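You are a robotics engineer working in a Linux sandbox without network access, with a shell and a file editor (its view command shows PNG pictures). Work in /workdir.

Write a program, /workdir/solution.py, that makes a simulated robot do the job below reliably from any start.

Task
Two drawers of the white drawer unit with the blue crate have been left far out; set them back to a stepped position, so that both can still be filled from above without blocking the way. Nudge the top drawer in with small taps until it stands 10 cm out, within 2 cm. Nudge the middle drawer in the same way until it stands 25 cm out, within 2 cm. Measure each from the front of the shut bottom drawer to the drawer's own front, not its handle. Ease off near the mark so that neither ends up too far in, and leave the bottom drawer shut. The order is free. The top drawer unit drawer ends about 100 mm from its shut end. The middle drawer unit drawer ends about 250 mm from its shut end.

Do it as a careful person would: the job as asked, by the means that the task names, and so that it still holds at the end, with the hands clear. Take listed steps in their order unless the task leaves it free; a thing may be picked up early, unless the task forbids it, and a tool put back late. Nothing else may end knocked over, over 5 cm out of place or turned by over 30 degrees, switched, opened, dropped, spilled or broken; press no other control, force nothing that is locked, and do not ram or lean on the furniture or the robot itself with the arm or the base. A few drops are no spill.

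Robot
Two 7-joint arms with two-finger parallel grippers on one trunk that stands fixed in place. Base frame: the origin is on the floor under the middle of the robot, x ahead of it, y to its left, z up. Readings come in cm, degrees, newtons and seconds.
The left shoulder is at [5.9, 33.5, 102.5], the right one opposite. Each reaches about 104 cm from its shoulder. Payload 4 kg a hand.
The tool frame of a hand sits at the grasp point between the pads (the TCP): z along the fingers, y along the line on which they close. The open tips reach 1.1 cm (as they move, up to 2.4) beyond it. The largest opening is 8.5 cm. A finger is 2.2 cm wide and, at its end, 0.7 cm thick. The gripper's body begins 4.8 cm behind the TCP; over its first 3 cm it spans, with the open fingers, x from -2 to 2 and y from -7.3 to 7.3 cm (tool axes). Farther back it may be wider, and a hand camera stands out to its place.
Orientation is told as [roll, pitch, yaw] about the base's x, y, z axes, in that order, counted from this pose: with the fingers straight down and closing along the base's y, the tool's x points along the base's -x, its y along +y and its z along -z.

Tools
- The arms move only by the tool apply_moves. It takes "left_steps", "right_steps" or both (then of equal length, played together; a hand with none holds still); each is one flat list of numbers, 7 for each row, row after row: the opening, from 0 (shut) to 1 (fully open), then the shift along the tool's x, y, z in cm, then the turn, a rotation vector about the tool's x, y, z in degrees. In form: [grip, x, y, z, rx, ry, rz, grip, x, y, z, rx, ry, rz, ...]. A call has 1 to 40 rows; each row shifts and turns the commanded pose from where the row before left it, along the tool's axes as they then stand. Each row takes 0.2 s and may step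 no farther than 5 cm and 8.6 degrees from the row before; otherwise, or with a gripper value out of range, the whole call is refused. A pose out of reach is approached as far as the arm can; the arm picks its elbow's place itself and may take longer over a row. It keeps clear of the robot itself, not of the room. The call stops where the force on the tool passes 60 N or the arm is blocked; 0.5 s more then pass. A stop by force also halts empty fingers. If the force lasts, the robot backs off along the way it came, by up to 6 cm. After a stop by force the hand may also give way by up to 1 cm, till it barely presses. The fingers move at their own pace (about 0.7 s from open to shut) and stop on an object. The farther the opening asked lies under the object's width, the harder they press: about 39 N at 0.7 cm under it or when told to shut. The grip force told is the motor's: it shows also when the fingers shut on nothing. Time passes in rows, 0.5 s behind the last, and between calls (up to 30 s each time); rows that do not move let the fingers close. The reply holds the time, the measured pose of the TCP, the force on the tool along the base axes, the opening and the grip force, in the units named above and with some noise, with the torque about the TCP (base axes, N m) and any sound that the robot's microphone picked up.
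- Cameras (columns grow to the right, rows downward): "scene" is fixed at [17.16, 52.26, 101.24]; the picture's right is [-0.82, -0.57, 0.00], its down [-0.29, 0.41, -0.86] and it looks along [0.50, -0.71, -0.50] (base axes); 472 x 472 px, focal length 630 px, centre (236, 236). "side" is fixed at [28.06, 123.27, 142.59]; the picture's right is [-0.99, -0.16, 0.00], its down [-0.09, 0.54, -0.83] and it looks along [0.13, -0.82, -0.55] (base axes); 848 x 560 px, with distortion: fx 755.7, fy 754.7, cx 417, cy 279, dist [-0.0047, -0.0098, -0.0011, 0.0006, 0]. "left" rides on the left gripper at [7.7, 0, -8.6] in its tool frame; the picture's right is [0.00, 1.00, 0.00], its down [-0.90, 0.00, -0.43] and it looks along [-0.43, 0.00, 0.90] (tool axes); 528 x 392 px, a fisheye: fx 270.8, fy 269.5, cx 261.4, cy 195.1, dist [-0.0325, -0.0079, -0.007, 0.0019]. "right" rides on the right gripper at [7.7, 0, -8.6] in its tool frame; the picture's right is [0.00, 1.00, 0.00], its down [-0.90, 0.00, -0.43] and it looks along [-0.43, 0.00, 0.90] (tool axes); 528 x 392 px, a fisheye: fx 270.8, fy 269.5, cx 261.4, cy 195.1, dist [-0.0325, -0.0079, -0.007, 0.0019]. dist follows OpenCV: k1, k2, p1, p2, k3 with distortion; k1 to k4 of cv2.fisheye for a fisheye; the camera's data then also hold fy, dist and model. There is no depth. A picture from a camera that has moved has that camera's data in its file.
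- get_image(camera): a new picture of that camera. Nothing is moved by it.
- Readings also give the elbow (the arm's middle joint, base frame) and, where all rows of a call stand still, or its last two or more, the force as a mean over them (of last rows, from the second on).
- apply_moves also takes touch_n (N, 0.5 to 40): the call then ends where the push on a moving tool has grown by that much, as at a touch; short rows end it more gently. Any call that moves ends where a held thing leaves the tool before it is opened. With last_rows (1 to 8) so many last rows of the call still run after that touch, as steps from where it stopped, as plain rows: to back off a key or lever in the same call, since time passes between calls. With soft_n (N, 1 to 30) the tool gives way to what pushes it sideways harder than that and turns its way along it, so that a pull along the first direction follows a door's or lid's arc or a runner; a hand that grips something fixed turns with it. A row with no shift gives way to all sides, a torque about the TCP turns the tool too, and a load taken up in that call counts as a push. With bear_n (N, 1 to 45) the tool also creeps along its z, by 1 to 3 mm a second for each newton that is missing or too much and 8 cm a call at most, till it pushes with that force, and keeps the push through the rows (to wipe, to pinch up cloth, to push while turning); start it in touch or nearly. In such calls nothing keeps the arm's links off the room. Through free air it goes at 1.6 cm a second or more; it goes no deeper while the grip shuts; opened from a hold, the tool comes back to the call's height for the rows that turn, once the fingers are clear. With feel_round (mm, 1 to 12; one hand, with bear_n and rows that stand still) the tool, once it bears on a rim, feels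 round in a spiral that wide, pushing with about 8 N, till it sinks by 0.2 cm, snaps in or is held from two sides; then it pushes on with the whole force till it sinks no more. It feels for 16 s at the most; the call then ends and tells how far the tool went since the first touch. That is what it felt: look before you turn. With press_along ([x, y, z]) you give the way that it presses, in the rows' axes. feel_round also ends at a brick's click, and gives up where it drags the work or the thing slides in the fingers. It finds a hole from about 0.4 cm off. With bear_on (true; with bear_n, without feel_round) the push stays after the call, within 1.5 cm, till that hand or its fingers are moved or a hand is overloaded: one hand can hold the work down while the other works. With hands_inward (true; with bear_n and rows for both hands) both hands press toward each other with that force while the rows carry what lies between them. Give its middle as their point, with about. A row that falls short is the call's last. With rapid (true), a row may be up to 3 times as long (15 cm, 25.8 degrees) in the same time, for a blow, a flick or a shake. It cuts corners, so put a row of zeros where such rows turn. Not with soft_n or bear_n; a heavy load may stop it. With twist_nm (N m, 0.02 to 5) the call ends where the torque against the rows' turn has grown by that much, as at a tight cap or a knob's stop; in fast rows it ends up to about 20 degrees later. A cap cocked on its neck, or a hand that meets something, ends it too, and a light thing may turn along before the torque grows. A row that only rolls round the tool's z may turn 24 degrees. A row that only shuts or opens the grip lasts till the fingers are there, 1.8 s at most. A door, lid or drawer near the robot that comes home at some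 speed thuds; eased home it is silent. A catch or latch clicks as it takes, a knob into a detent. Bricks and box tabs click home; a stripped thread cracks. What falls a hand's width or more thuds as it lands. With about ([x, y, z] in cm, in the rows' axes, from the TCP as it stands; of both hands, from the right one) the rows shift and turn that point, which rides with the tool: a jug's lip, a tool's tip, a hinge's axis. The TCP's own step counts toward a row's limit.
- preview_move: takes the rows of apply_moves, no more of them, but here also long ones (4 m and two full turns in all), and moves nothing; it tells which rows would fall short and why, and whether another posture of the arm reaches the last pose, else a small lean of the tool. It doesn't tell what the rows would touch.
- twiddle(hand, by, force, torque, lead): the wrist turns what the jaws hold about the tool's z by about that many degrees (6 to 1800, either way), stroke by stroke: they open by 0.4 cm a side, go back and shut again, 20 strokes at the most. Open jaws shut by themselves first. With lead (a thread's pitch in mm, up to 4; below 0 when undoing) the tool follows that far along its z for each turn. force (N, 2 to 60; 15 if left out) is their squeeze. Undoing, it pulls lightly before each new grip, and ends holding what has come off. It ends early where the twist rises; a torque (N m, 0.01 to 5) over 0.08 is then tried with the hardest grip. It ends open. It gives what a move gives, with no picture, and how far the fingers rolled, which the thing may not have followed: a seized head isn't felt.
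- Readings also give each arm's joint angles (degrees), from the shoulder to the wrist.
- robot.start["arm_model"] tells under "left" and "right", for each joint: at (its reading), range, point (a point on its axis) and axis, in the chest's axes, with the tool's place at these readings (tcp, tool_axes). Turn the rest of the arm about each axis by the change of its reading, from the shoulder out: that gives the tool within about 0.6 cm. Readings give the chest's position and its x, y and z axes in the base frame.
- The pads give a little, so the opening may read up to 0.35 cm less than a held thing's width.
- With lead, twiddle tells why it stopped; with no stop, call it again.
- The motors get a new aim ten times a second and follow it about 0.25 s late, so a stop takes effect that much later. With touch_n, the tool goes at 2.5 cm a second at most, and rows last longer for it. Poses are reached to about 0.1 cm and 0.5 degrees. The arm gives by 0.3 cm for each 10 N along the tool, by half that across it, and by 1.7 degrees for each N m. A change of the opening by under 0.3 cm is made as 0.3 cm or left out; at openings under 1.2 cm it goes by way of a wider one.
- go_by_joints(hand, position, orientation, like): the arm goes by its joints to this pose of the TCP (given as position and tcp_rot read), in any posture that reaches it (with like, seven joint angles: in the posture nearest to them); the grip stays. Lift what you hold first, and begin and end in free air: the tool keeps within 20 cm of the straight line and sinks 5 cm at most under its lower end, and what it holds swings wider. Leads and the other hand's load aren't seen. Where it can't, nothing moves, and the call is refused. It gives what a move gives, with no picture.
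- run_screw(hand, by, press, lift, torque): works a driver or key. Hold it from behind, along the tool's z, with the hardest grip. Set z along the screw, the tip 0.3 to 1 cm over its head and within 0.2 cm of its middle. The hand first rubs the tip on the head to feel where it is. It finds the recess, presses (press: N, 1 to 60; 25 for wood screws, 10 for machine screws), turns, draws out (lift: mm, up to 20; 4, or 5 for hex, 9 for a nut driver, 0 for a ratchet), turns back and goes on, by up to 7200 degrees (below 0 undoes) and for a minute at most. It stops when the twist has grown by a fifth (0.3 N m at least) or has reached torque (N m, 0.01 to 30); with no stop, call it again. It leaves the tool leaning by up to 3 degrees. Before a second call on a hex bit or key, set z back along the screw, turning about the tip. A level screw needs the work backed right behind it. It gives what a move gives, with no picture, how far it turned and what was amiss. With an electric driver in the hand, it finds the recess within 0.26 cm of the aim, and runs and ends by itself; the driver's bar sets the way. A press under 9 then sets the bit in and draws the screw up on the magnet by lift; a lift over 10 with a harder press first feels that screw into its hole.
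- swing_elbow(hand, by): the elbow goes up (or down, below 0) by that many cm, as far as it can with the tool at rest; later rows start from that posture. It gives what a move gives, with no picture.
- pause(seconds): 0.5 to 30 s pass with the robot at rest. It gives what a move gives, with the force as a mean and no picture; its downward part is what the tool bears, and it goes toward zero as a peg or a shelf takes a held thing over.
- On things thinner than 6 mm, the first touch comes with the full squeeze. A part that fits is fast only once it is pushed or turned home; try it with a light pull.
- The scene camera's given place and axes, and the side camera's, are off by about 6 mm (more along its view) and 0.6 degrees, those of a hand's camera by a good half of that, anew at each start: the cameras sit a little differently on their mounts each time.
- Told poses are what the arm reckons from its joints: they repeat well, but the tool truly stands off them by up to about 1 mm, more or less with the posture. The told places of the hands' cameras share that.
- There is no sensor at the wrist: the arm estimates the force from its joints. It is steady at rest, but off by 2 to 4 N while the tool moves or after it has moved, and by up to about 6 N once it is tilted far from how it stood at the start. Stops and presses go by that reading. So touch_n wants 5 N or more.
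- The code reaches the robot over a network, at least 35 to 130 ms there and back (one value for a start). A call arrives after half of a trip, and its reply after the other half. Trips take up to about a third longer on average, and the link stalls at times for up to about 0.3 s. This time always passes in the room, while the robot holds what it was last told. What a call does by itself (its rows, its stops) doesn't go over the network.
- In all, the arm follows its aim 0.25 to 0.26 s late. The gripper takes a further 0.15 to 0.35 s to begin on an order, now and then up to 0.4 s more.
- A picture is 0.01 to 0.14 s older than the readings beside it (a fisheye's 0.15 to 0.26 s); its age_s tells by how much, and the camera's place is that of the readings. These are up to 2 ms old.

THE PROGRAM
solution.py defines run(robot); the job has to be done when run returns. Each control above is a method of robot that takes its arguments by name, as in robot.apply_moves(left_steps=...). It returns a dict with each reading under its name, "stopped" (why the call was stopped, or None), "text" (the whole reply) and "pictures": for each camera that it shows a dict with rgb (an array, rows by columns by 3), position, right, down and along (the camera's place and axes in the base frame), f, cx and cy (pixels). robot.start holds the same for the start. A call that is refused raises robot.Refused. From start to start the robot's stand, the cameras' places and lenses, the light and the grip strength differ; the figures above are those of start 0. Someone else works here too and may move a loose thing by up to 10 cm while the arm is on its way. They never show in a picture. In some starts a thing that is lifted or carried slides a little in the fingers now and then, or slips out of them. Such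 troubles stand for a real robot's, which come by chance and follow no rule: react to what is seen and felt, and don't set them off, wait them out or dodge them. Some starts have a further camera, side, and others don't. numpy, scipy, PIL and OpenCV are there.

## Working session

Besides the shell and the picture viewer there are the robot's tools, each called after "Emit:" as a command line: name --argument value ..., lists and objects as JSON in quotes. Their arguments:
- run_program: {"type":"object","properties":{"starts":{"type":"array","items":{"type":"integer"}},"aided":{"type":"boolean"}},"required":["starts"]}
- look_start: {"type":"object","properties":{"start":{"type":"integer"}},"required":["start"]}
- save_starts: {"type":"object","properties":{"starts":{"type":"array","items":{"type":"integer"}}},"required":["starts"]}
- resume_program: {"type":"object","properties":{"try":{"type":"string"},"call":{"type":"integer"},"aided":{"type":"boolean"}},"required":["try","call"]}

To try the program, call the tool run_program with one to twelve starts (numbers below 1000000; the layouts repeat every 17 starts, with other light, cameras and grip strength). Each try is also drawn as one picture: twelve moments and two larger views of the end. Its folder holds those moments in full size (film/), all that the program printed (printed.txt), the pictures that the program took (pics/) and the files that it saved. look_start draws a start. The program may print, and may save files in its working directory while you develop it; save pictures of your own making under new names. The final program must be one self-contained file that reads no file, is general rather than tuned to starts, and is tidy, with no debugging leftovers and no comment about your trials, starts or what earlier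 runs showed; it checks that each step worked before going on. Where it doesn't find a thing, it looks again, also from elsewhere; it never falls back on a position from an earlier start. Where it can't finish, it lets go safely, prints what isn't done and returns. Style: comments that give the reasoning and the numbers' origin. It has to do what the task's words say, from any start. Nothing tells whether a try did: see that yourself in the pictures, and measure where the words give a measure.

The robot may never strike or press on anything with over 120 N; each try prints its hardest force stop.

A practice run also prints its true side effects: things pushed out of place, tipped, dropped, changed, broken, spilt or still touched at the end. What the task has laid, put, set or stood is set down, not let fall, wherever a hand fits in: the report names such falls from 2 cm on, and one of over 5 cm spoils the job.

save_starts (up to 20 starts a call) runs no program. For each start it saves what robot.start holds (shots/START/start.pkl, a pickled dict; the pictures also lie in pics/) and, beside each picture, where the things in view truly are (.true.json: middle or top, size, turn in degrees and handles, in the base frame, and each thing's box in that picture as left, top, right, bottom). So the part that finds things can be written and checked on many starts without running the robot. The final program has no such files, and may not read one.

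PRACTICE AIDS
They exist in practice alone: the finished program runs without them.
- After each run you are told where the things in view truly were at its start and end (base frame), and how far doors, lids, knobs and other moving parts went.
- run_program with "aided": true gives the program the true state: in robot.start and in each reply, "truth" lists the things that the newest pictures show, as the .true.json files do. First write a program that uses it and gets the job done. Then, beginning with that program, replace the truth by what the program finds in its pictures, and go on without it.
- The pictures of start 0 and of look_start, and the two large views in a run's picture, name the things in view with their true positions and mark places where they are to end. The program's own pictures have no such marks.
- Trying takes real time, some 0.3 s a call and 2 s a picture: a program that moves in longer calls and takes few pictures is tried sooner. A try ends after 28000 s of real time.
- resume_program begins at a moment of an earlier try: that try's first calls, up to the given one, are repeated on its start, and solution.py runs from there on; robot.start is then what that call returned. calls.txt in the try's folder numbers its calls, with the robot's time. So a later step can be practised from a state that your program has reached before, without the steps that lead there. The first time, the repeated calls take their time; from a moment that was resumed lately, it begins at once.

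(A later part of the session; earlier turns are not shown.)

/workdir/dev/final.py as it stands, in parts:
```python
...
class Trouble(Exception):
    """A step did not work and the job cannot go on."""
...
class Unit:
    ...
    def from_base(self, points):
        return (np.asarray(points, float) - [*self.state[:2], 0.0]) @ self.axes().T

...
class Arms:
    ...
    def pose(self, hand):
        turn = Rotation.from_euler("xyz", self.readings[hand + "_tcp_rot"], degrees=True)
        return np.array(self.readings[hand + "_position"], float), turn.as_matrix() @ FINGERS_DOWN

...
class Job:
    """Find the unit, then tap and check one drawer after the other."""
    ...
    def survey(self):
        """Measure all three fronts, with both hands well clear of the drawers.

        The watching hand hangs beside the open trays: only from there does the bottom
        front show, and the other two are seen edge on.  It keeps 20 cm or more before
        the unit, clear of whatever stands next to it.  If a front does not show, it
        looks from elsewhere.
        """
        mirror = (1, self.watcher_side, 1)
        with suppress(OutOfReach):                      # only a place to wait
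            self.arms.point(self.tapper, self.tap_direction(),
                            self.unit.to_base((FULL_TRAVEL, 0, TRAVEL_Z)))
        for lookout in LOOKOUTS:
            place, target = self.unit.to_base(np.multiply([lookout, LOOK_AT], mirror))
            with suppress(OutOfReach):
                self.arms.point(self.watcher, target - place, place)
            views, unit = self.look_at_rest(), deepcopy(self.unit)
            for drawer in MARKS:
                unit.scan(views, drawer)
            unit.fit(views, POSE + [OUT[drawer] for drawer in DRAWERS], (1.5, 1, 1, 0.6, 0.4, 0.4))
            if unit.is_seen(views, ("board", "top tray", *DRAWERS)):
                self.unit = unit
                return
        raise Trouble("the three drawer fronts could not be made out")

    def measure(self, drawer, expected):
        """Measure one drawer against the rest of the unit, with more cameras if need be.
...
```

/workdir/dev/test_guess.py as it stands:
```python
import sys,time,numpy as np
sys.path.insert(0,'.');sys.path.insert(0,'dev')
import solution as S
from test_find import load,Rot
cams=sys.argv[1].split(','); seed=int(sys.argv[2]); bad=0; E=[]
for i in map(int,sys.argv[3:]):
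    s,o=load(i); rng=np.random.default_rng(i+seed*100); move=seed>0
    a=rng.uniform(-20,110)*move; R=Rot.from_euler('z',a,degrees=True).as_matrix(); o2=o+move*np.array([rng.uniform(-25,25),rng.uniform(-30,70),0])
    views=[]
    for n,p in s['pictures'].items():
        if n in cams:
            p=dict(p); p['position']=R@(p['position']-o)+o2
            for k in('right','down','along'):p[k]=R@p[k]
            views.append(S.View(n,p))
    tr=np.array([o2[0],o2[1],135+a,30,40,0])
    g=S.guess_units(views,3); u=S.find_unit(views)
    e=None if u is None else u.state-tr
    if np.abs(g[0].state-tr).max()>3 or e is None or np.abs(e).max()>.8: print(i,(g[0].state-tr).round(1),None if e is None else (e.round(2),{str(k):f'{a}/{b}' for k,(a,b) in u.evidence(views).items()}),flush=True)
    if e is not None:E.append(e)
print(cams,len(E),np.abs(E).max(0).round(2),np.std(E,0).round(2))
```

```bash
cd /workdir; python - <<'EOF'
from PIL import Image
import glob
fs=['04_44s','07_70s','08_82s','09_95s','10_108s','11_113s']
ims=[Image.open(f'runs/011_start100/film/{f}.png').convert('RGB') for f in fs]
w,h=ims[0].size
m=Image.new('RGB',(3*w,2*h))
for k,im in enumerate(ims): m.paste(im,((k%3)*w,(k//3)*h))
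m.save('dev/patch.png'); print(m.size)
EOF
```

```text
(1920, 800)
```

View /workdir/dev/patch.png

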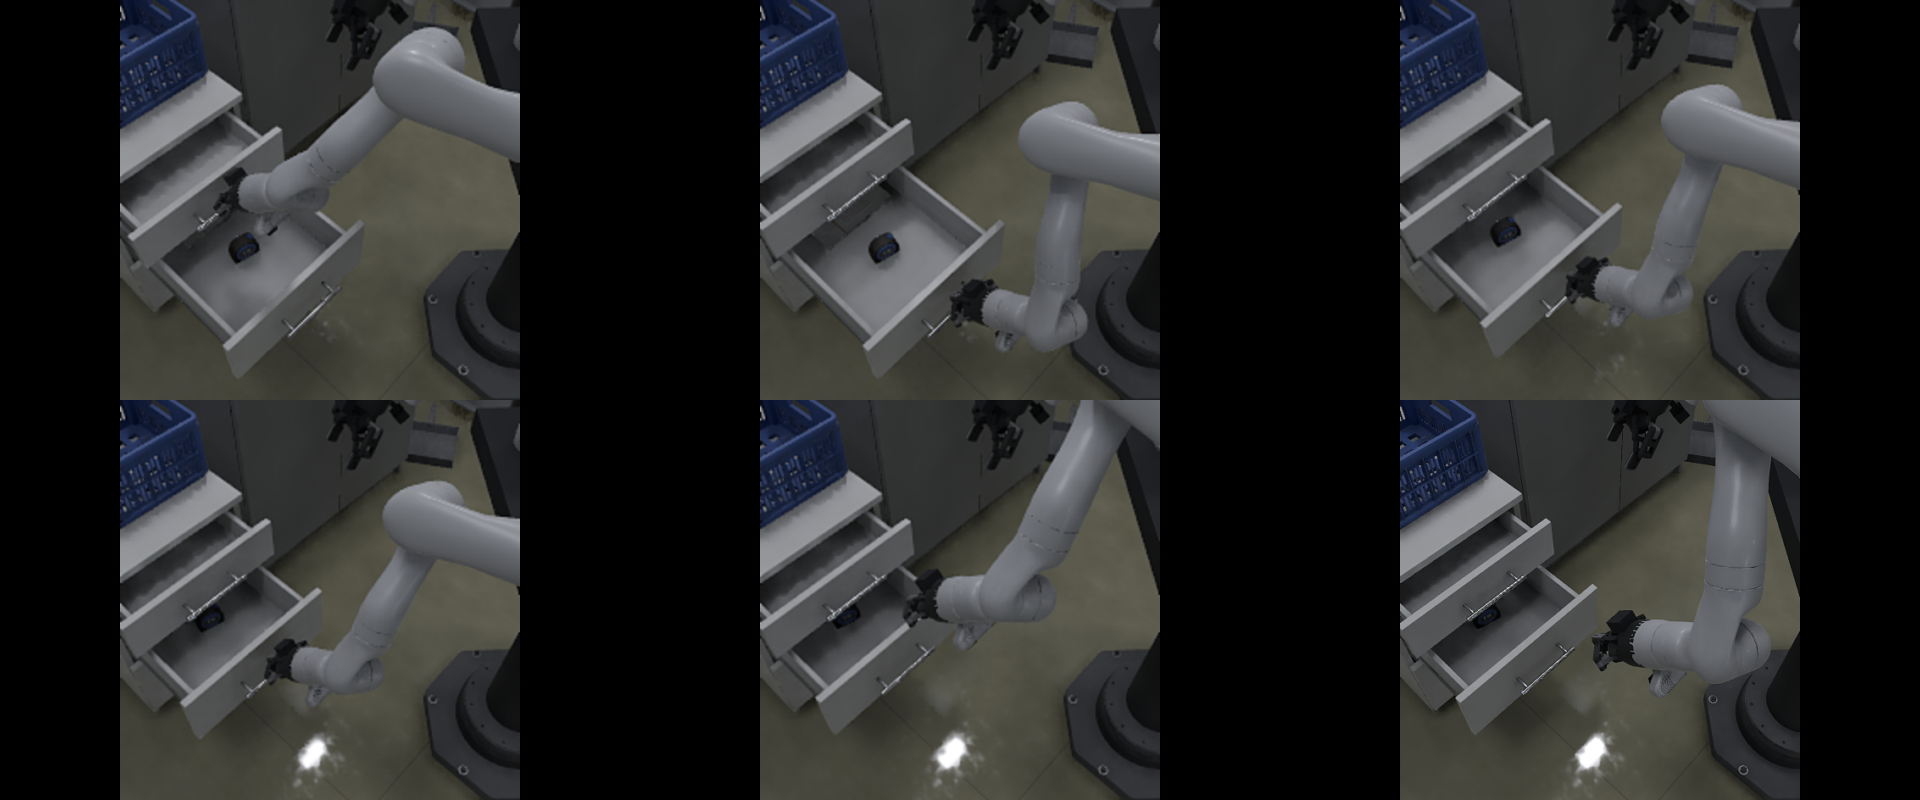

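```bash
cd /workdir; cat > dev/wrap_a.py <<'EOF'


# ---- TEMPORARY TEST WRAPPER
_run, _find_unit, _measure = run, find_unit, Job.measure
def run(robot):
    global find_unit, LOOKOUTS
    robot.start["pictures"].pop("side", None)
    n = {"find": 0, "measure": 0}
    def find_unit(views):
        n["find"] += 1
        u = _find_unit(views)
        print("find", n["find"], len(views), None if u is None else u.state.round(2))
        return None if n["find"] <= 3 else u
    def measure(self, drawer, expected):
        n["measure"] += 1
        ok = _measure(self, drawer, expected)
        if not ok: print("measure really failed", n["measure"])
        return ok and n["measure"] not in (7, 28)
    Job.measure = measure
    _survey = Job.survey
    all_l = LOOKOUTS
    def survey(self):
        global LOOKOUTS
        n["s"] = n.get("s", 0) + 1
        k = n["s"] % 3
        LOOKOUTS = all_l[k:] + all_l[:k]
        _survey(self)
        print("survey", LOOKOUTS[0], self.unit.from_base(self.arms.pose(self.watcher)[0]).round(1), self.unit.state.round(2))
    Job.survey = survey
    _run(robot)
EOF
cat dev/final.py dev/wrap_a.py > solution.py
```

```text
(no output)
```

Emit:
run_program --starts '[3,4,5]' --aided true

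```text
start 3: the program ran to its end; ended at 168 s after 142 calls; force stops 0; side effects: none; picture: runs/012_start3/film.png
truly, at the start (base frame, cm): top drawer unit drawer middle [75.7, -16.3, 50.3], slid to 30.0 (shut 0.0, open 45.5); middle drawer unit drawer middle [68.4, -9.0, 34.8], slid to 40.0 (shut 0.0, open 45.5); sticky notes middle [81.6, -21.3, 49.5], turned -100.0 degrees; tape measure middle [68.8, -10.9, 34.5], turned -147.0 degrees
truly, at the end (base frame, cm): top drawer unit drawer middle [89.8, -30.4, 50.3], slid to 10.05 (shut 0.0, open 45.5); middle drawer unit drawer middle [79.1, -19.7, 34.8], slid to 24.85 (shut 0.0, open 45.5)
truly, parts that move: top drawer unit drawer slides from 0 (shut) to 455 (open) mm: 300 at the start, 100.5 to 300 on the way, 100.5 at the end; middle drawer unit drawer slides from 0 (shut) to 455 (open) mm: 400 at the start, 248.5 to 400 on the way, 248.5 at the end
find 1 3 [ 82.49 -23.24 135.28  30.    39.98   0.  ]
find 2 6 [ 82.67 -23.16 135.2   29.99  39.97   0.  ]
find 3 9 [ 82.68 -23.2  135.19  30.02  39.98   0.  ]
find 4 12 [ 82.66 -23.16 135.16  29.99  39.96   0.  ]
survey (20, 32, 74) [20.  31.8 74. ] [ 8.2480e+01 -2.3210e+01  1.3515e+02  2.9950e+01  3.9910e+01 -1.2000e-01]
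survey (28, 25, 88) [28.  25.  88.1] [ 8.2540e+01 -2.3280e+01  1.3516e+02  2.0880e+01  4.0010e+01 -2.0000e-02]
survey (24, 28, 82) [24.1 28.  81.9] [ 8.2530e+01 -2.3310e+01  1.3516e+02  1.0050e+01  4.0000e+01 -2.0000e-02]
survey (20, 32, 74) [20.  31.9 74. ] [ 82.48 -23.26 135.26  10.03  26.98  -0.17]
survey (28, 25, 88) [28.2 25.1 88. ] [ 8.2550e+01 -2.3300e+01  1.3526e+02  1.0060e+01  2.4840e+01 -6.0000e-02]
Done: top drawer 10.1 cm out, middle drawer 24.9 cm out, bottom drawer shut.

start 4: the program ran to its end; ended at 156 s after 140 calls; force stops 0; side effects: none; picture: runs/012_start4/film.png
truly, at the start (base frame, cm): top drawer unit drawer middle [79.2, -12.8, 50.3], slid to 30.0 (shut 0.0, open 45.5); middle drawer unit drawer middle [71.9, -5.4, 34.8], slid to 40.0 (shut 0.0, open 45.5); sticky notes middle [85.1, -17.7, 49.5], turned -100.0 degrees
truly, at the end (base frame, cm): top drawer unit drawer middle [93.3, -26.8, 50.3], slid to 10.11 (shut 0.0, open 45.5); middle drawer unit drawer middle [82.6, -16.2, 34.8], slid to 24.81 (shut 0.0, open 45.5)
truly, parts that move: top drawer unit drawer slides from 0 (shut) to 455 (open) mm: 300 at the start, 101.1 to 300 on the way, 101.1 at the end; middle drawer unit drawer slides from 0 (shut) to 455 (open) mm: 400 at the start, 248.1 to 400 on the way, 248.1 at the end
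find 1 3 [ 86.29 -19.63 134.93  29.94  39.92   0.  ]
find 2 6 [ 86.26 -19.67 134.97  29.98  39.95   0.  ]
find 3 9 [ 86.25 -19.73 134.93  29.99  39.97   0.  ]
find 4 12 [ 86.24 -19.75 134.92  29.98  39.96   0.  ]
survey (20, 32, 74) [20.2 32.1 74. ] [ 8.6480e+01 -1.9710e+01  1.3499e+02  2.9940e+01  3.9910e+01 -8.0000e-02]
survey (28, 25, 88) [28. 25. 88.] [ 8.6430e+01 -1.9780e+01  1.3494e+02  2.0290e+01  3.9970e+01  1.0000e-02]
survey (24, 28, 82) [24.1 28.  82. ] [ 8.6450e+01 -1.9760e+01  1.3495e+02  1.0100e+01  3.9970e+01  1.0000e-02]
survey (20, 32, 74) [19.9 31.9 74. ] [ 8.6400e+01 -1.9700e+01  1.3505e+02  1.0060e+01  2.6260e+01 -6.0000e-02]
survey (28, 25, 88) [28.1 24.9 88. ] [ 8.6390e+01 -1.9750e+01  1.3497e+02  1.0090e+01  2.4740e+01  1.0000e-02]
Done: top drawer 10.1 cm out, middle drawer 24.7 cm out, bottom drawer shut.

start 5: the program ran to its end; ended at 170 s after 146 calls; force stops 0; side effects: none; picture: runs/012_start5/film.png
truly, at the start (base frame, cm): top drawer unit drawer middle [75.7, -9.2, 50.3], slid to 30.0 (shut 0.0, open 45.5); middle drawer unit drawer middle [68.4, -1.9, 34.8], slid to 40.0 (shut 0.0, open 45.5); sticky notes middle [81.6, -14.2, 49.5], turned -100.0 degrees
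truly, at the end (base frame, cm): top drawer unit drawer middle [89.6, -23.2, 50.3], slid to 10.31 (shut 0.0, open 45.5); middle drawer unit drawer middle [79.0, -12.5, 34.8], slid to 24.98 (shut 0.0, open 45.5)
truly, parts that move: top drawer unit drawer slides from 0 (shut) to 455 (open) mm: 300 at the start, 103.1 to 300 on the way, 103.1 at the end; middle drawer unit drawer slides from 0 (shut) to 455 (open) mm: 400 at the start, 249.8 to 400 on the way, 249.8 at the end
find 1 3 [ 82.3  -16.24 134.84  30.09  40.08   0.  ]
find 2 6 [ 82.58 -16.31 134.77  30.    39.98   0.  ]
find 3 9 [ 82.64 -16.25 134.9   30.    39.97   0.  ]
find 4 12 [ 82.64 -16.27 134.91  29.99  39.97   0.  ]
survey (20, 32, 74) [19.5 31.7 74. ] [ 8.2080e+01 -1.6280e+01  1.3475e+02  2.9940e+01  3.9930e+01 -1.3000e-01]
survey (28, 25, 88) [28.  25.2 88.1] [ 82.15 -16.19 134.77  22.07  40.04  -0.  ]
survey (24, 28, 82) [24.  27.9 82. ] [ 8.2110e+01 -1.6240e+01  1.3478e+02  1.0300e+01  4.0010e+01  1.0000e-02]
survey (20, 32, 74) [20.  31.8 74. ] [ 8.2050e+01 -1.6280e+01  1.3482e+02  1.0260e+01  2.9600e+01 -8.0000e-02]
survey (28, 25, 88) [28.1 25.1 88. ] [ 82.11 -16.16 134.87  10.3   24.98  -0.  ]
Done: top drawer 10.3 cm out, middle drawer 25.0 cm out, bottom drawer shut.
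```

View /workdir/runs/012_start3/film.png

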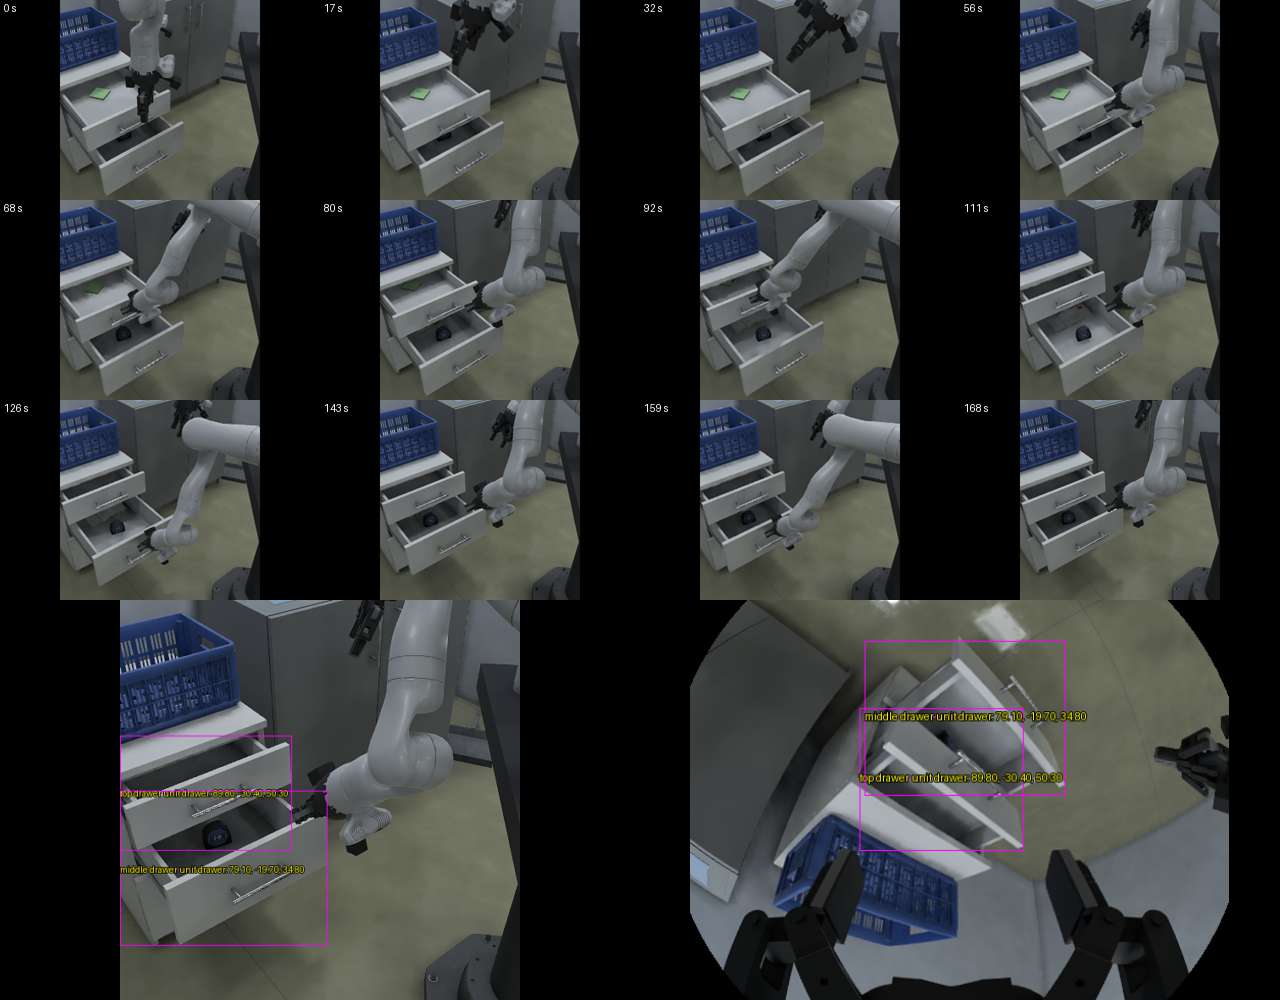

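```bash
cd /workdir; cp dev/final.py solution.py; nproc; (time python dev/test_guess.py scene,left,right 0 $(seq 0 18)) > dev/g1.txt 2>&1 & (python dev/test_guess.py scene,left,right 0 $(seq 19 36)) > dev/g2.txt 2>&1 & (python dev/test_guess.py scene,left,right,side 1 $(seq 0 36)) > dev/g3.txt 2>&1 & wait; cat dev/g1.txt dev/g2.txt dev/g3.txt
```

```text
2
['scene', 'left', 'right'] 19 [0.39 0.57 0.28 0.14 0.16 0.  ] [0.17 0.22 0.13 0.07 0.07 0.  ]

real	2m47.793s
user	1m51.834s
sys	0m0.765s
['scene', 'left', 'right'] 18 [0.62 0.67 0.33 0.22 0.33 0.  ] [0.23 0.21 0.17 0.09 0.11 0.  ]
18 [ -0.6  -1.6   0.   -1.6 -21.2   0. ] (array([-0.02,  0.14,  0.01,  0.01, -0.01,  0.  ]), {'board': '159/160', 'bottom': '38/42', 'middle': '236/279', 'middle tray': '103/104', 'top': '241/255', 'top tray': '138/148'})
['scene', 'left', 'right', 'side'] 37 [0.5  0.6  0.27 0.13 0.19 0.  ] [0.22 0.21 0.13 0.07 0.07 0.  ]
```

```bash
cd /workdir; python - <<'EOF'
s=open('solution.py').read()
a="""                self.unit = unit
                return
        raise Trouble("the three drawer fronts could not be made out")
"""
b="""                self.unit = unit
                return
            self.unit = find_unit(views) or self.unit   # someone may have shifted it
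        raise Trouble("the three drawer fronts could not be made out")
"""
assert s.count(a)==1
open('solution.py','w').write(s.replace(a,b))
EOF
cp solution.py dev/final.py
cat > dev/wrap_b.py <<'EOF'


# ---- TEMPORARY TEST WRAPPER
_run = run
def run(robot):
    _survey = Job.survey
    n = [0]
    def survey(self):
        n[0] += 1
        if n[0] == 1: self.unit.state[:2] += (-5, 6)
        if n[0] == 2: self.unit.state[:2] += (-3, 3)
        _survey(self)
        print("survey", self.unit.from_base(self.arms.pose(self.watcher)[0]).round(1), self.unit.state.round(2).tolist())
    Job.survey = survey
    _run(robot)
EOF
cat dev/final.py dev/wrap_b.py > solution.py
```

```text
(no output)
```

Emit:
run_program --starts '[6,9]' --aided true

```text
start 6: the program ran to its end; ended at 111 s after 111 calls; force stops 0; side effects: none; picture: runs/013_start6/film.png
truly, at the start (base frame, cm): top drawer unit drawer middle [75.7, -16.3, 50.3], slid to 30.0 (shut 0.0, open 45.5); middle drawer unit drawer middle [68.4, -9.0, 34.8], slid to 40.0 (shut 0.0, open 45.5); sticky notes middle [81.6, -21.3, 49.5], turned -100.0 degrees
truly, at the end (base frame, cm): top drawer unit drawer middle [90.2, -30.8, 50.3], slid to 9.58 (shut 0.0, open 45.5); middle drawer unit drawer middle [79.0, -19.6, 34.8], slid to 24.91 (shut 0.0, open 45.5)
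truly, parts that move: top drawer unit drawer slides from 0 (shut) to 455 (open) mm: 300 at the start, 95.8 to 300 on the way, 95.8 at the end; middle drawer unit drawer slides from 0 (shut) to 455 (open) mm: 400 at the start, 249.1 to 400 on the way, 249.1 at the end
survey [19.9 32.1 74. ] [82.89, -23.04, 135.11, 29.94, 39.86, -0.22]
survey [19.9 31.9 73.9] [82.84, -23.03, 135.15, 9.52, 39.86, -0.15]
survey [24.1 28.  82. ] [82.9, -23.1, 135.11, 9.56, 24.82, -0.26]
Done: top drawer 9.8 cm out, middle drawer 25.1 cm out, bottom drawer shut.

start 9: the program ran to its end; ended at 119 s after 120 calls; force stops 0; side effects: none; picture: runs/013_start9/film.png
truly, at the start (base frame, cm): top drawer unit drawer middle [75.7, -16.3, 50.3], slid to 30.0 (shut 0.0, open 45.5); middle drawer unit drawer middle [68.4, -9.0, 34.8], slid to 40.0 (shut 0.0, open 45.5); sticky notes middle [81.6, -21.3, 49.5], turned -100.0 degrees
truly, at the end (base frame, cm): top drawer unit drawer middle [90.0, -30.6, 50.3], slid to 9.83 (shut 0.0, open 45.5); middle drawer unit drawer middle [78.9, -19.5, 34.8], slid to 25.12 (shut 0.0, open 45.5)
truly, parts that move: top drawer unit drawer slides from 0 (shut) to 455 (open) mm: 300 at the start, 98.3 to 300 on the way, 98.3 at the end; middle drawer unit drawer slides from 0 (shut) to 455 (open) mm: 400 at the start, 251.2 to 400 on the way, 251.2 at the end
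survey [19.9 32.  74. ] [82.19, -22.93, 134.94, 29.85, 39.81, -0.15]
survey [20.1 32.  74. ] [82.27, -23.09, 134.93, 9.78, 39.9, -0.06]
survey [23.9 28.  82.1] [82.27, -23.12, 134.87, 9.81, 25.08, -0.05]
Done: top drawer 9.9 cm out, middle drawer 25.1 cm out, bottom drawer shut.
```

```bash
cd /workdir; cp dev/final.py solution.py; grep -n "TEMPORARY\|truth\|open(\|DBG" solution.py; awk 'length>100{print FILENAME": "FNR}' solution.py; python -c "import solution"; md5sum solution.py; tail -5 solution.py
```

```text
37810390dba5ca563a27f7cd5b5514af  solution.py
    if faults:
        print("Not done: " + "; ".join(faults) + ".")
    else:
        outs = (f"{drawer} drawer {job.unit.stands_out(drawer):.1f} cm out" for drawer in MARKS)
        print("Done: " + ", ".join(outs) + ", bottom drawer shut.")
```

Emit:
run_program --starts '[203,1104,2205,3306,4407,5508,6609,7710,8811,9912,51013,761114]'

```text
start 203: the program ran to its end; ended at 94 s after 95 calls; force stops 0; side effects: none; picture: runs/014_start203/film.png
truly, at the start (base frame, cm): top drawer unit drawer middle [75.7, -9.2, 50.3], slid to 30.0 (shut 0.0, open 45.5); middle drawer unit drawer middle [68.4, -1.9, 34.8], slid to 40.0 (shut 0.0, open 45.5); sticky notes middle [81.6, -14.2, 49.5], turned -100.0 degrees
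truly, at the end (base frame, cm): top drawer unit drawer middle [90.0, -23.5, 50.3], slid to 9.77 (shut 0.0, open 45.5); middle drawer unit drawer middle [79.1, -12.6, 34.8], slid to 24.88 (shut 0.0, open 45.5)
truly, parts that move: top drawer unit drawer slides from 0 (shut) to 455 (open) mm: 300 at the start, 97.7 to 300 on the way, 97.7 at the end; middle drawer unit drawer slides from 0 (shut) to 455 (open) mm: 400 at the start, 248.8 to 400 on the way, 248.8 at the end
Done: top drawer 9.9 cm out, middle drawer 25.0 cm out, bottom drawer shut.

start 1104: the program ran to its end; ended at 93 s after 95 calls; force stops 0; side effects: none; picture: runs/014_start1104/film.png
truly, at the start (base frame, cm): top drawer unit drawer middle [75.7, -9.2, 50.3], slid to 30.0 (shut 0.0, open 45.5); middle drawer unit drawer middle [68.4, -1.9, 34.8], slid to 40.0 (shut 0.0, open 45.5); sticky notes middle [81.6, -14.2, 49.5], turned -100.0 degrees
truly, at the end (base frame, cm): top drawer unit drawer middle [89.9, -23.5, 50.3], slid to 9.89 (shut 0.0, open 45.5); middle drawer unit drawer middle [79.2, -12.7, 34.8], slid to 24.65 (shut 0.0, open 45.5)
truly, parts that move: top drawer unit drawer slides from 0 (shut) to 455 (open) mm: 300 at the start, 98.9 to 300 on the way, 98.9 at the end; middle drawer unit drawer slides from 0 (shut) to 455 (open) mm: 400 at the start, 246.5 to 400 on the way, 246.5 at the end
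Done: top drawer 9.9 cm out, middle drawer 24.7 cm out, bottom drawer shut.

start 2205: the program ran to its end; ended at 93 s after 93 calls; force stops 0; side effects: none; picture: runs/014_start2205/film.png
truly, at the start (base frame, cm): top drawer unit drawer middle [75.7, -16.3, 50.3], slid to 30.0 (shut 0.0, open 45.5); middle drawer unit drawer middle [68.4, -9.0, 34.8], slid to 40.0 (shut 0.0, open 45.5); sticky notes middle [81.6, -21.3, 49.5], turned -100.0 degrees
truly, at the end (base frame, cm): top drawer unit drawer middle [89.8, -30.4, 50.3], slid to 10.06 (shut 0.0, open 45.5); middle drawer unit drawer middle [78.8, -19.4, 34.8], slid to 25.3 (shut 0.0, open 45.5)
truly, parts that move: top drawer unit drawer slides from 0 (shut) to 455 (open) mm: 300 at the start, 100.6 to 300 on the way, 100.6 at the end; middle drawer unit drawer slides from 0 (shut) to 455 (open) mm: 400 at the start, 253 to 400 on the way, 253 at the end
Done: top drawer 10.2 cm out, middle drawer 25.3 cm out, bottom drawer shut.

start 3306: the program ran to its end; ended at 100 s after 97 calls; force stops 0; side effects: none; picture: runs/014_start3306/film.png
truly, at the start (base frame, cm): top drawer unit drawer middle [75.7, -9.2, 50.3], slid to 30.0 (shut 0.0, open 45.5); middle drawer unit drawer middle [68.4, -1.9, 34.8], slid to 40.0 (shut 0.0, open 45.5); sticky notes middle [81.6, -14.2, 49.5], turned -100.0 degrees; tape measure middle [68.8, -3.8, 34.5], turned -147.0 degrees
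truly, at the end (base frame, cm): top drawer unit drawer middle [90.0, -23.5, 50.3], slid to 9.82 (shut 0.0, open 45.5); middle drawer unit drawer middle [79.0, -12.5, 34.8], slid to 24.94 (shut 0.0, open 45.5)
truly, parts that move: top drawer unit drawer slides from 0 (shut) to 455 (open) mm: 300 at the start, 98.2 to 300 on the way, 98.2 at the end; middle drawer unit drawer slides from 0 (shut) to 455 (open) mm: 400 at the start, 249.4 to 400 on the way, 249.4 at the end
Done: top drawer 10.0 cm out, middle drawer 25.1 cm out, bottom drawer shut.

start 4407: the program ran to its end; ended at 89 s after 93 calls; force stops 0; side effects: none; picture: runs/014_start4407/film.png
truly, at the start (base frame, cm): top drawer unit drawer middle [79.2, -12.8, 50.3], slid to 30.0 (shut 0.0, open 45.5); middle drawer unit drawer middle [71.9, -5.4, 34.8], slid to 40.0 (shut 0.0, open 45.5); sticky notes middle [85.1, -17.7, 49.5], turned -100.0 degrees; tape measure middle [72.3, -7.4, 34.5], turned -147.0 degrees
truly, at the end (base frame, cm): top drawer unit drawer middle [93.5, -27.0, 50.3], slid to 9.9 (shut 0.0, open 45.5); middle drawer unit drawer middle [82.5, -16.1, 34.8], slid to 24.96 (shut 0.0, open 45.5)
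truly, parts that move: top drawer unit drawer slides from 0 (shut) to 455 (open) mm: 300 at the start, 99 to 300 on the way, 99 at the end; middle drawer unit drawer slides from 0 (shut) to 455 (open) mm: 400 at the start, 249.6 to 400 on the way, 249.6 at the end
Done: top drawer 9.9 cm out, middle drawer 25.0 cm out, bottom drawer shut.

start 5508: the program ran to its end; ended at 99 s after 101 calls; force stops 0; side effects: none; picture: runs/014_start5508/film.png
truly, at the start (base frame, cm): top drawer unit drawer middle [75.7, -16.3, 50.3], slid to 30.0 (shut 0.0, open 45.5); middle drawer unit drawer middle [68.4, -9.0, 34.8], slid to 40.0 (shut 0.0, open 45.5); sticky notes middle [81.6, -21.3, 49.5], turned -100.0 degrees
truly, at the end (base frame, cm): top drawer unit drawer middle [89.7, -30.3, 50.3], slid to 10.19 (shut 0.0, open 45.5); middle drawer unit drawer middle [78.9, -19.5, 34.8], slid to 25.1 (shut 0.0, open 45.5)
truly, parts that move: top drawer unit drawer slides from 0 (shut) to 455 (open) mm: 300 at the start, 101.9 to 300 on the way, 101.9 at the end; middle drawer unit drawer slides from 0 (shut) to 455 (open) mm: 400 at the start, 251 to 400 on the way, 251 at the end
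Done: top drawer 10.2 cm out, middle drawer 25.0 cm out, bottom drawer shut.

start 6609: the program ran to its end; ended at 87 s after 93 calls; force stops 0; side effects: none; picture: runs/014_start6609/film.png
truly, at the start (base frame, cm): top drawer unit drawer middle [79.2, -12.8, 50.3], slid to 30.0 (shut 0.0, open 45.5); middle drawer unit drawer middle [71.9, -5.4, 34.8], slid to 40.0 (shut 0.0, open 45.5); sticky notes middle [85.1, -17.7, 49.5], turned -100.0 degrees
truly, at the end (base frame, cm): top drawer unit drawer middle [93.3, -26.8, 50.3], slid to 10.18 (shut 0.0, open 45.5); middle drawer unit drawer middle [82.5, -16.1, 34.8], slid to 24.93 (shut 0.0, open 45.5)
truly, parts that move: top drawer unit drawer slides from 0 (shut) to 455 (open) mm: 300 at the start, 101.8 to 300 on the way, 101.8 at the end; middle drawer unit drawer slides from 0 (shut) to 455 (open) mm: 400 at the start, 249.3 to 400 on the way, 249.3 at the end
Done: top drawer 10.2 cm out, middle drawer 25.0 cm out, bottom drawer shut.

start 7710: the program ran to its end; ended at 96 s after 95 calls; force stops 0; side effects: none; picture: runs/014_start7710/film.png
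truly, at the start (base frame, cm): top drawer unit drawer middle [75.7, -16.3, 50.3], slid to 30.0 (shut 0.0, open 45.5); middle drawer unit drawer middle [68.4, -9.0, 34.8], slid to 40.0 (shut 0.0, open 45.5); sticky notes middle [81.6, -21.3, 49.5], turned -100.0 degrees
truly, at the end (base frame, cm): top drawer unit drawer middle [89.8, -30.4, 50.3], slid to 10.1 (shut 0.0, open 45.5); middle drawer unit drawer middle [78.9, -19.5, 34.8], slid to 25.14 (shut 0.0, open 45.5)
truly, parts that move: top drawer unit drawer slides from 0 (shut) to 455 (open) mm: 300 at the start, 101 to 300 on the way, 101 at the end; middle drawer unit drawer slides from 0 (shut) to 455 (open) mm: 400 at the start, 251.4 to 400 on the way, 251.4 at the end
Done: top drawer 10.1 cm out, middle drawer 25.1 cm out, bottom drawer shut.

start 8811: the program ran to its end; ended at 92 s after 95 calls; force stops 0; side effects: none; picture: runs/014_start8811/film.png
truly, at the start (base frame, cm): top drawer unit drawer middle [75.7, -9.2, 50.3], slid to 30.0 (shut 0.0, open 45.5); middle drawer unit drawer middle [68.4, -1.9, 34.8], slid to 40.0 (shut 0.0, open 45.5); sticky notes middle [81.6, -14.2, 49.5], turned -100.0 degrees; tape measure middle [68.8, -3.8, 34.5], turned -147.0 degrees
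truly, at the end (base frame, cm): top drawer unit drawer middle [89.9, -23.4, 50.3], slid to 9.93 (shut 0.0, open 45.5); middle drawer unit drawer middle [79.1, -12.6, 34.8], slid to 24.83 (shut 0.0, open 45.5)
truly, parts that move: top drawer unit drawer slides from 0 (shut) to 455 (open) mm: 300 at the start, 99.3 to 300 on the way, 99.3 at the end; middle drawer unit drawer slides from 0 (shut) to 455 (open) mm: 400 at the start, 248.3 to 400 on the way, 248.3 at the end
Done: top drawer 9.9 cm out, middle drawer 24.8 cm out, bottom drawer shut.

start 9912: the program ran to its end; ended at 92 s after 93 calls; force stops 0; side effects: none; picture: runs/014_start9912/film.png
truly, at the start (base frame, cm): top drawer unit drawer middle [79.2, -12.8, 50.3], slid to 30.0 (shut 0.0, open 45.5); middle drawer unit drawer middle [71.9, -5.4, 34.8], slid to 40.0 (shut 0.0, open 45.5); sticky notes middle [85.1, -17.7, 49.5], turned -100.0 degrees
truly, at the end (base frame, cm): top drawer unit drawer middle [93.4, -26.9, 50.3], slid to 10.01 (shut 0.0, open 45.5); middle drawer unit drawer middle [82.7, -16.2, 34.8], slid to 24.73 (shut 0.0, open 45.5)
truly, parts that move: top drawer unit drawer slides from 0 (shut) to 455 (open) mm: 300 at the start, 100.1 to 300 on the way, 100.1 at the end; middle drawer unit drawer slides from 0 (shut) to 455 (open) mm: 400 at the start, 247.3 to 400 on the way, 247.3 at the end
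Done: top drawer 10.1 cm out, middle drawer 24.8 cm out, bottom drawer shut.

start 51013: the program ran to its end; ended at 97 s after 97 calls; force stops 0; side effects: none; picture: runs/014_start51013/film.png
truly, at the start (base frame, cm): top drawer unit drawer middle [79.2, -12.8, 50.3], slid to 30.0 (shut 0.0, open 45.5); middle drawer unit drawer middle [71.9, -5.4, 34.8], slid to 40.0 (shut 0.0, open 45.5); sticky notes middle [85.1, -17.7, 49.5], turned -100.0 degrees
truly, at the end (base frame, cm): top drawer unit drawer middle [93.5, -27.0, 50.3], slid to 9.84 (shut 0.0, open 45.5); middle drawer unit drawer middle [82.5, -16.0, 34.8], slid to 25.01 (shut 0.0, open 45.5)
truly, parts that move: top drawer unit drawer slides from 0 (shut) to 455 (open) mm: 300 at the start, 98.4 to 300 on the way, 98.4 at the end; middle drawer unit drawer slides from 0 (shut) to 455 (open) mm: 400 at the start, 250.1 to 400 on the way, 250.1 at the end
Done: top drawer 9.9 cm out, middle drawer 25.1 cm out, bottom drawer shut.

start 761114: the program ran to its end; ended at 94 s after 93 calls; force stops 0; side effects: none; picture: runs/014_start761114/film.png
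truly, at the start (base frame, cm): top drawer unit drawer middle [79.2, -12.8, 50.3], slid to 30.0 (shut 0.0, open 45.5); middle drawer unit drawer middle [71.9, -5.4, 34.8], slid to 40.0 (shut 0.0, open 45.5)
truly, at the end (base frame, cm): top drawer unit drawer middle [93.1, -26.6, 50.3], slid to 10.44 (shut 0.0, open 45.5); middle drawer unit drawer middle [82.5, -16.1, 34.8], slid to 24.96 (shut 0.0, open 45.5)
truly, parts that move: top drawer unit drawer slides from 0 (shut) to 455 (open) mm: 300 at the start, 104.4 to 300 on the way, 104.4 at the end; middle drawer unit drawer slides from 0 (shut) to 455 (open) mm: 400 at the start, 249.6 to 400 on the way, 249.6 at the end
Done: top drawer 10.5 cm out, middle drawer 25.0 cm out, bottom drawer shut.
```

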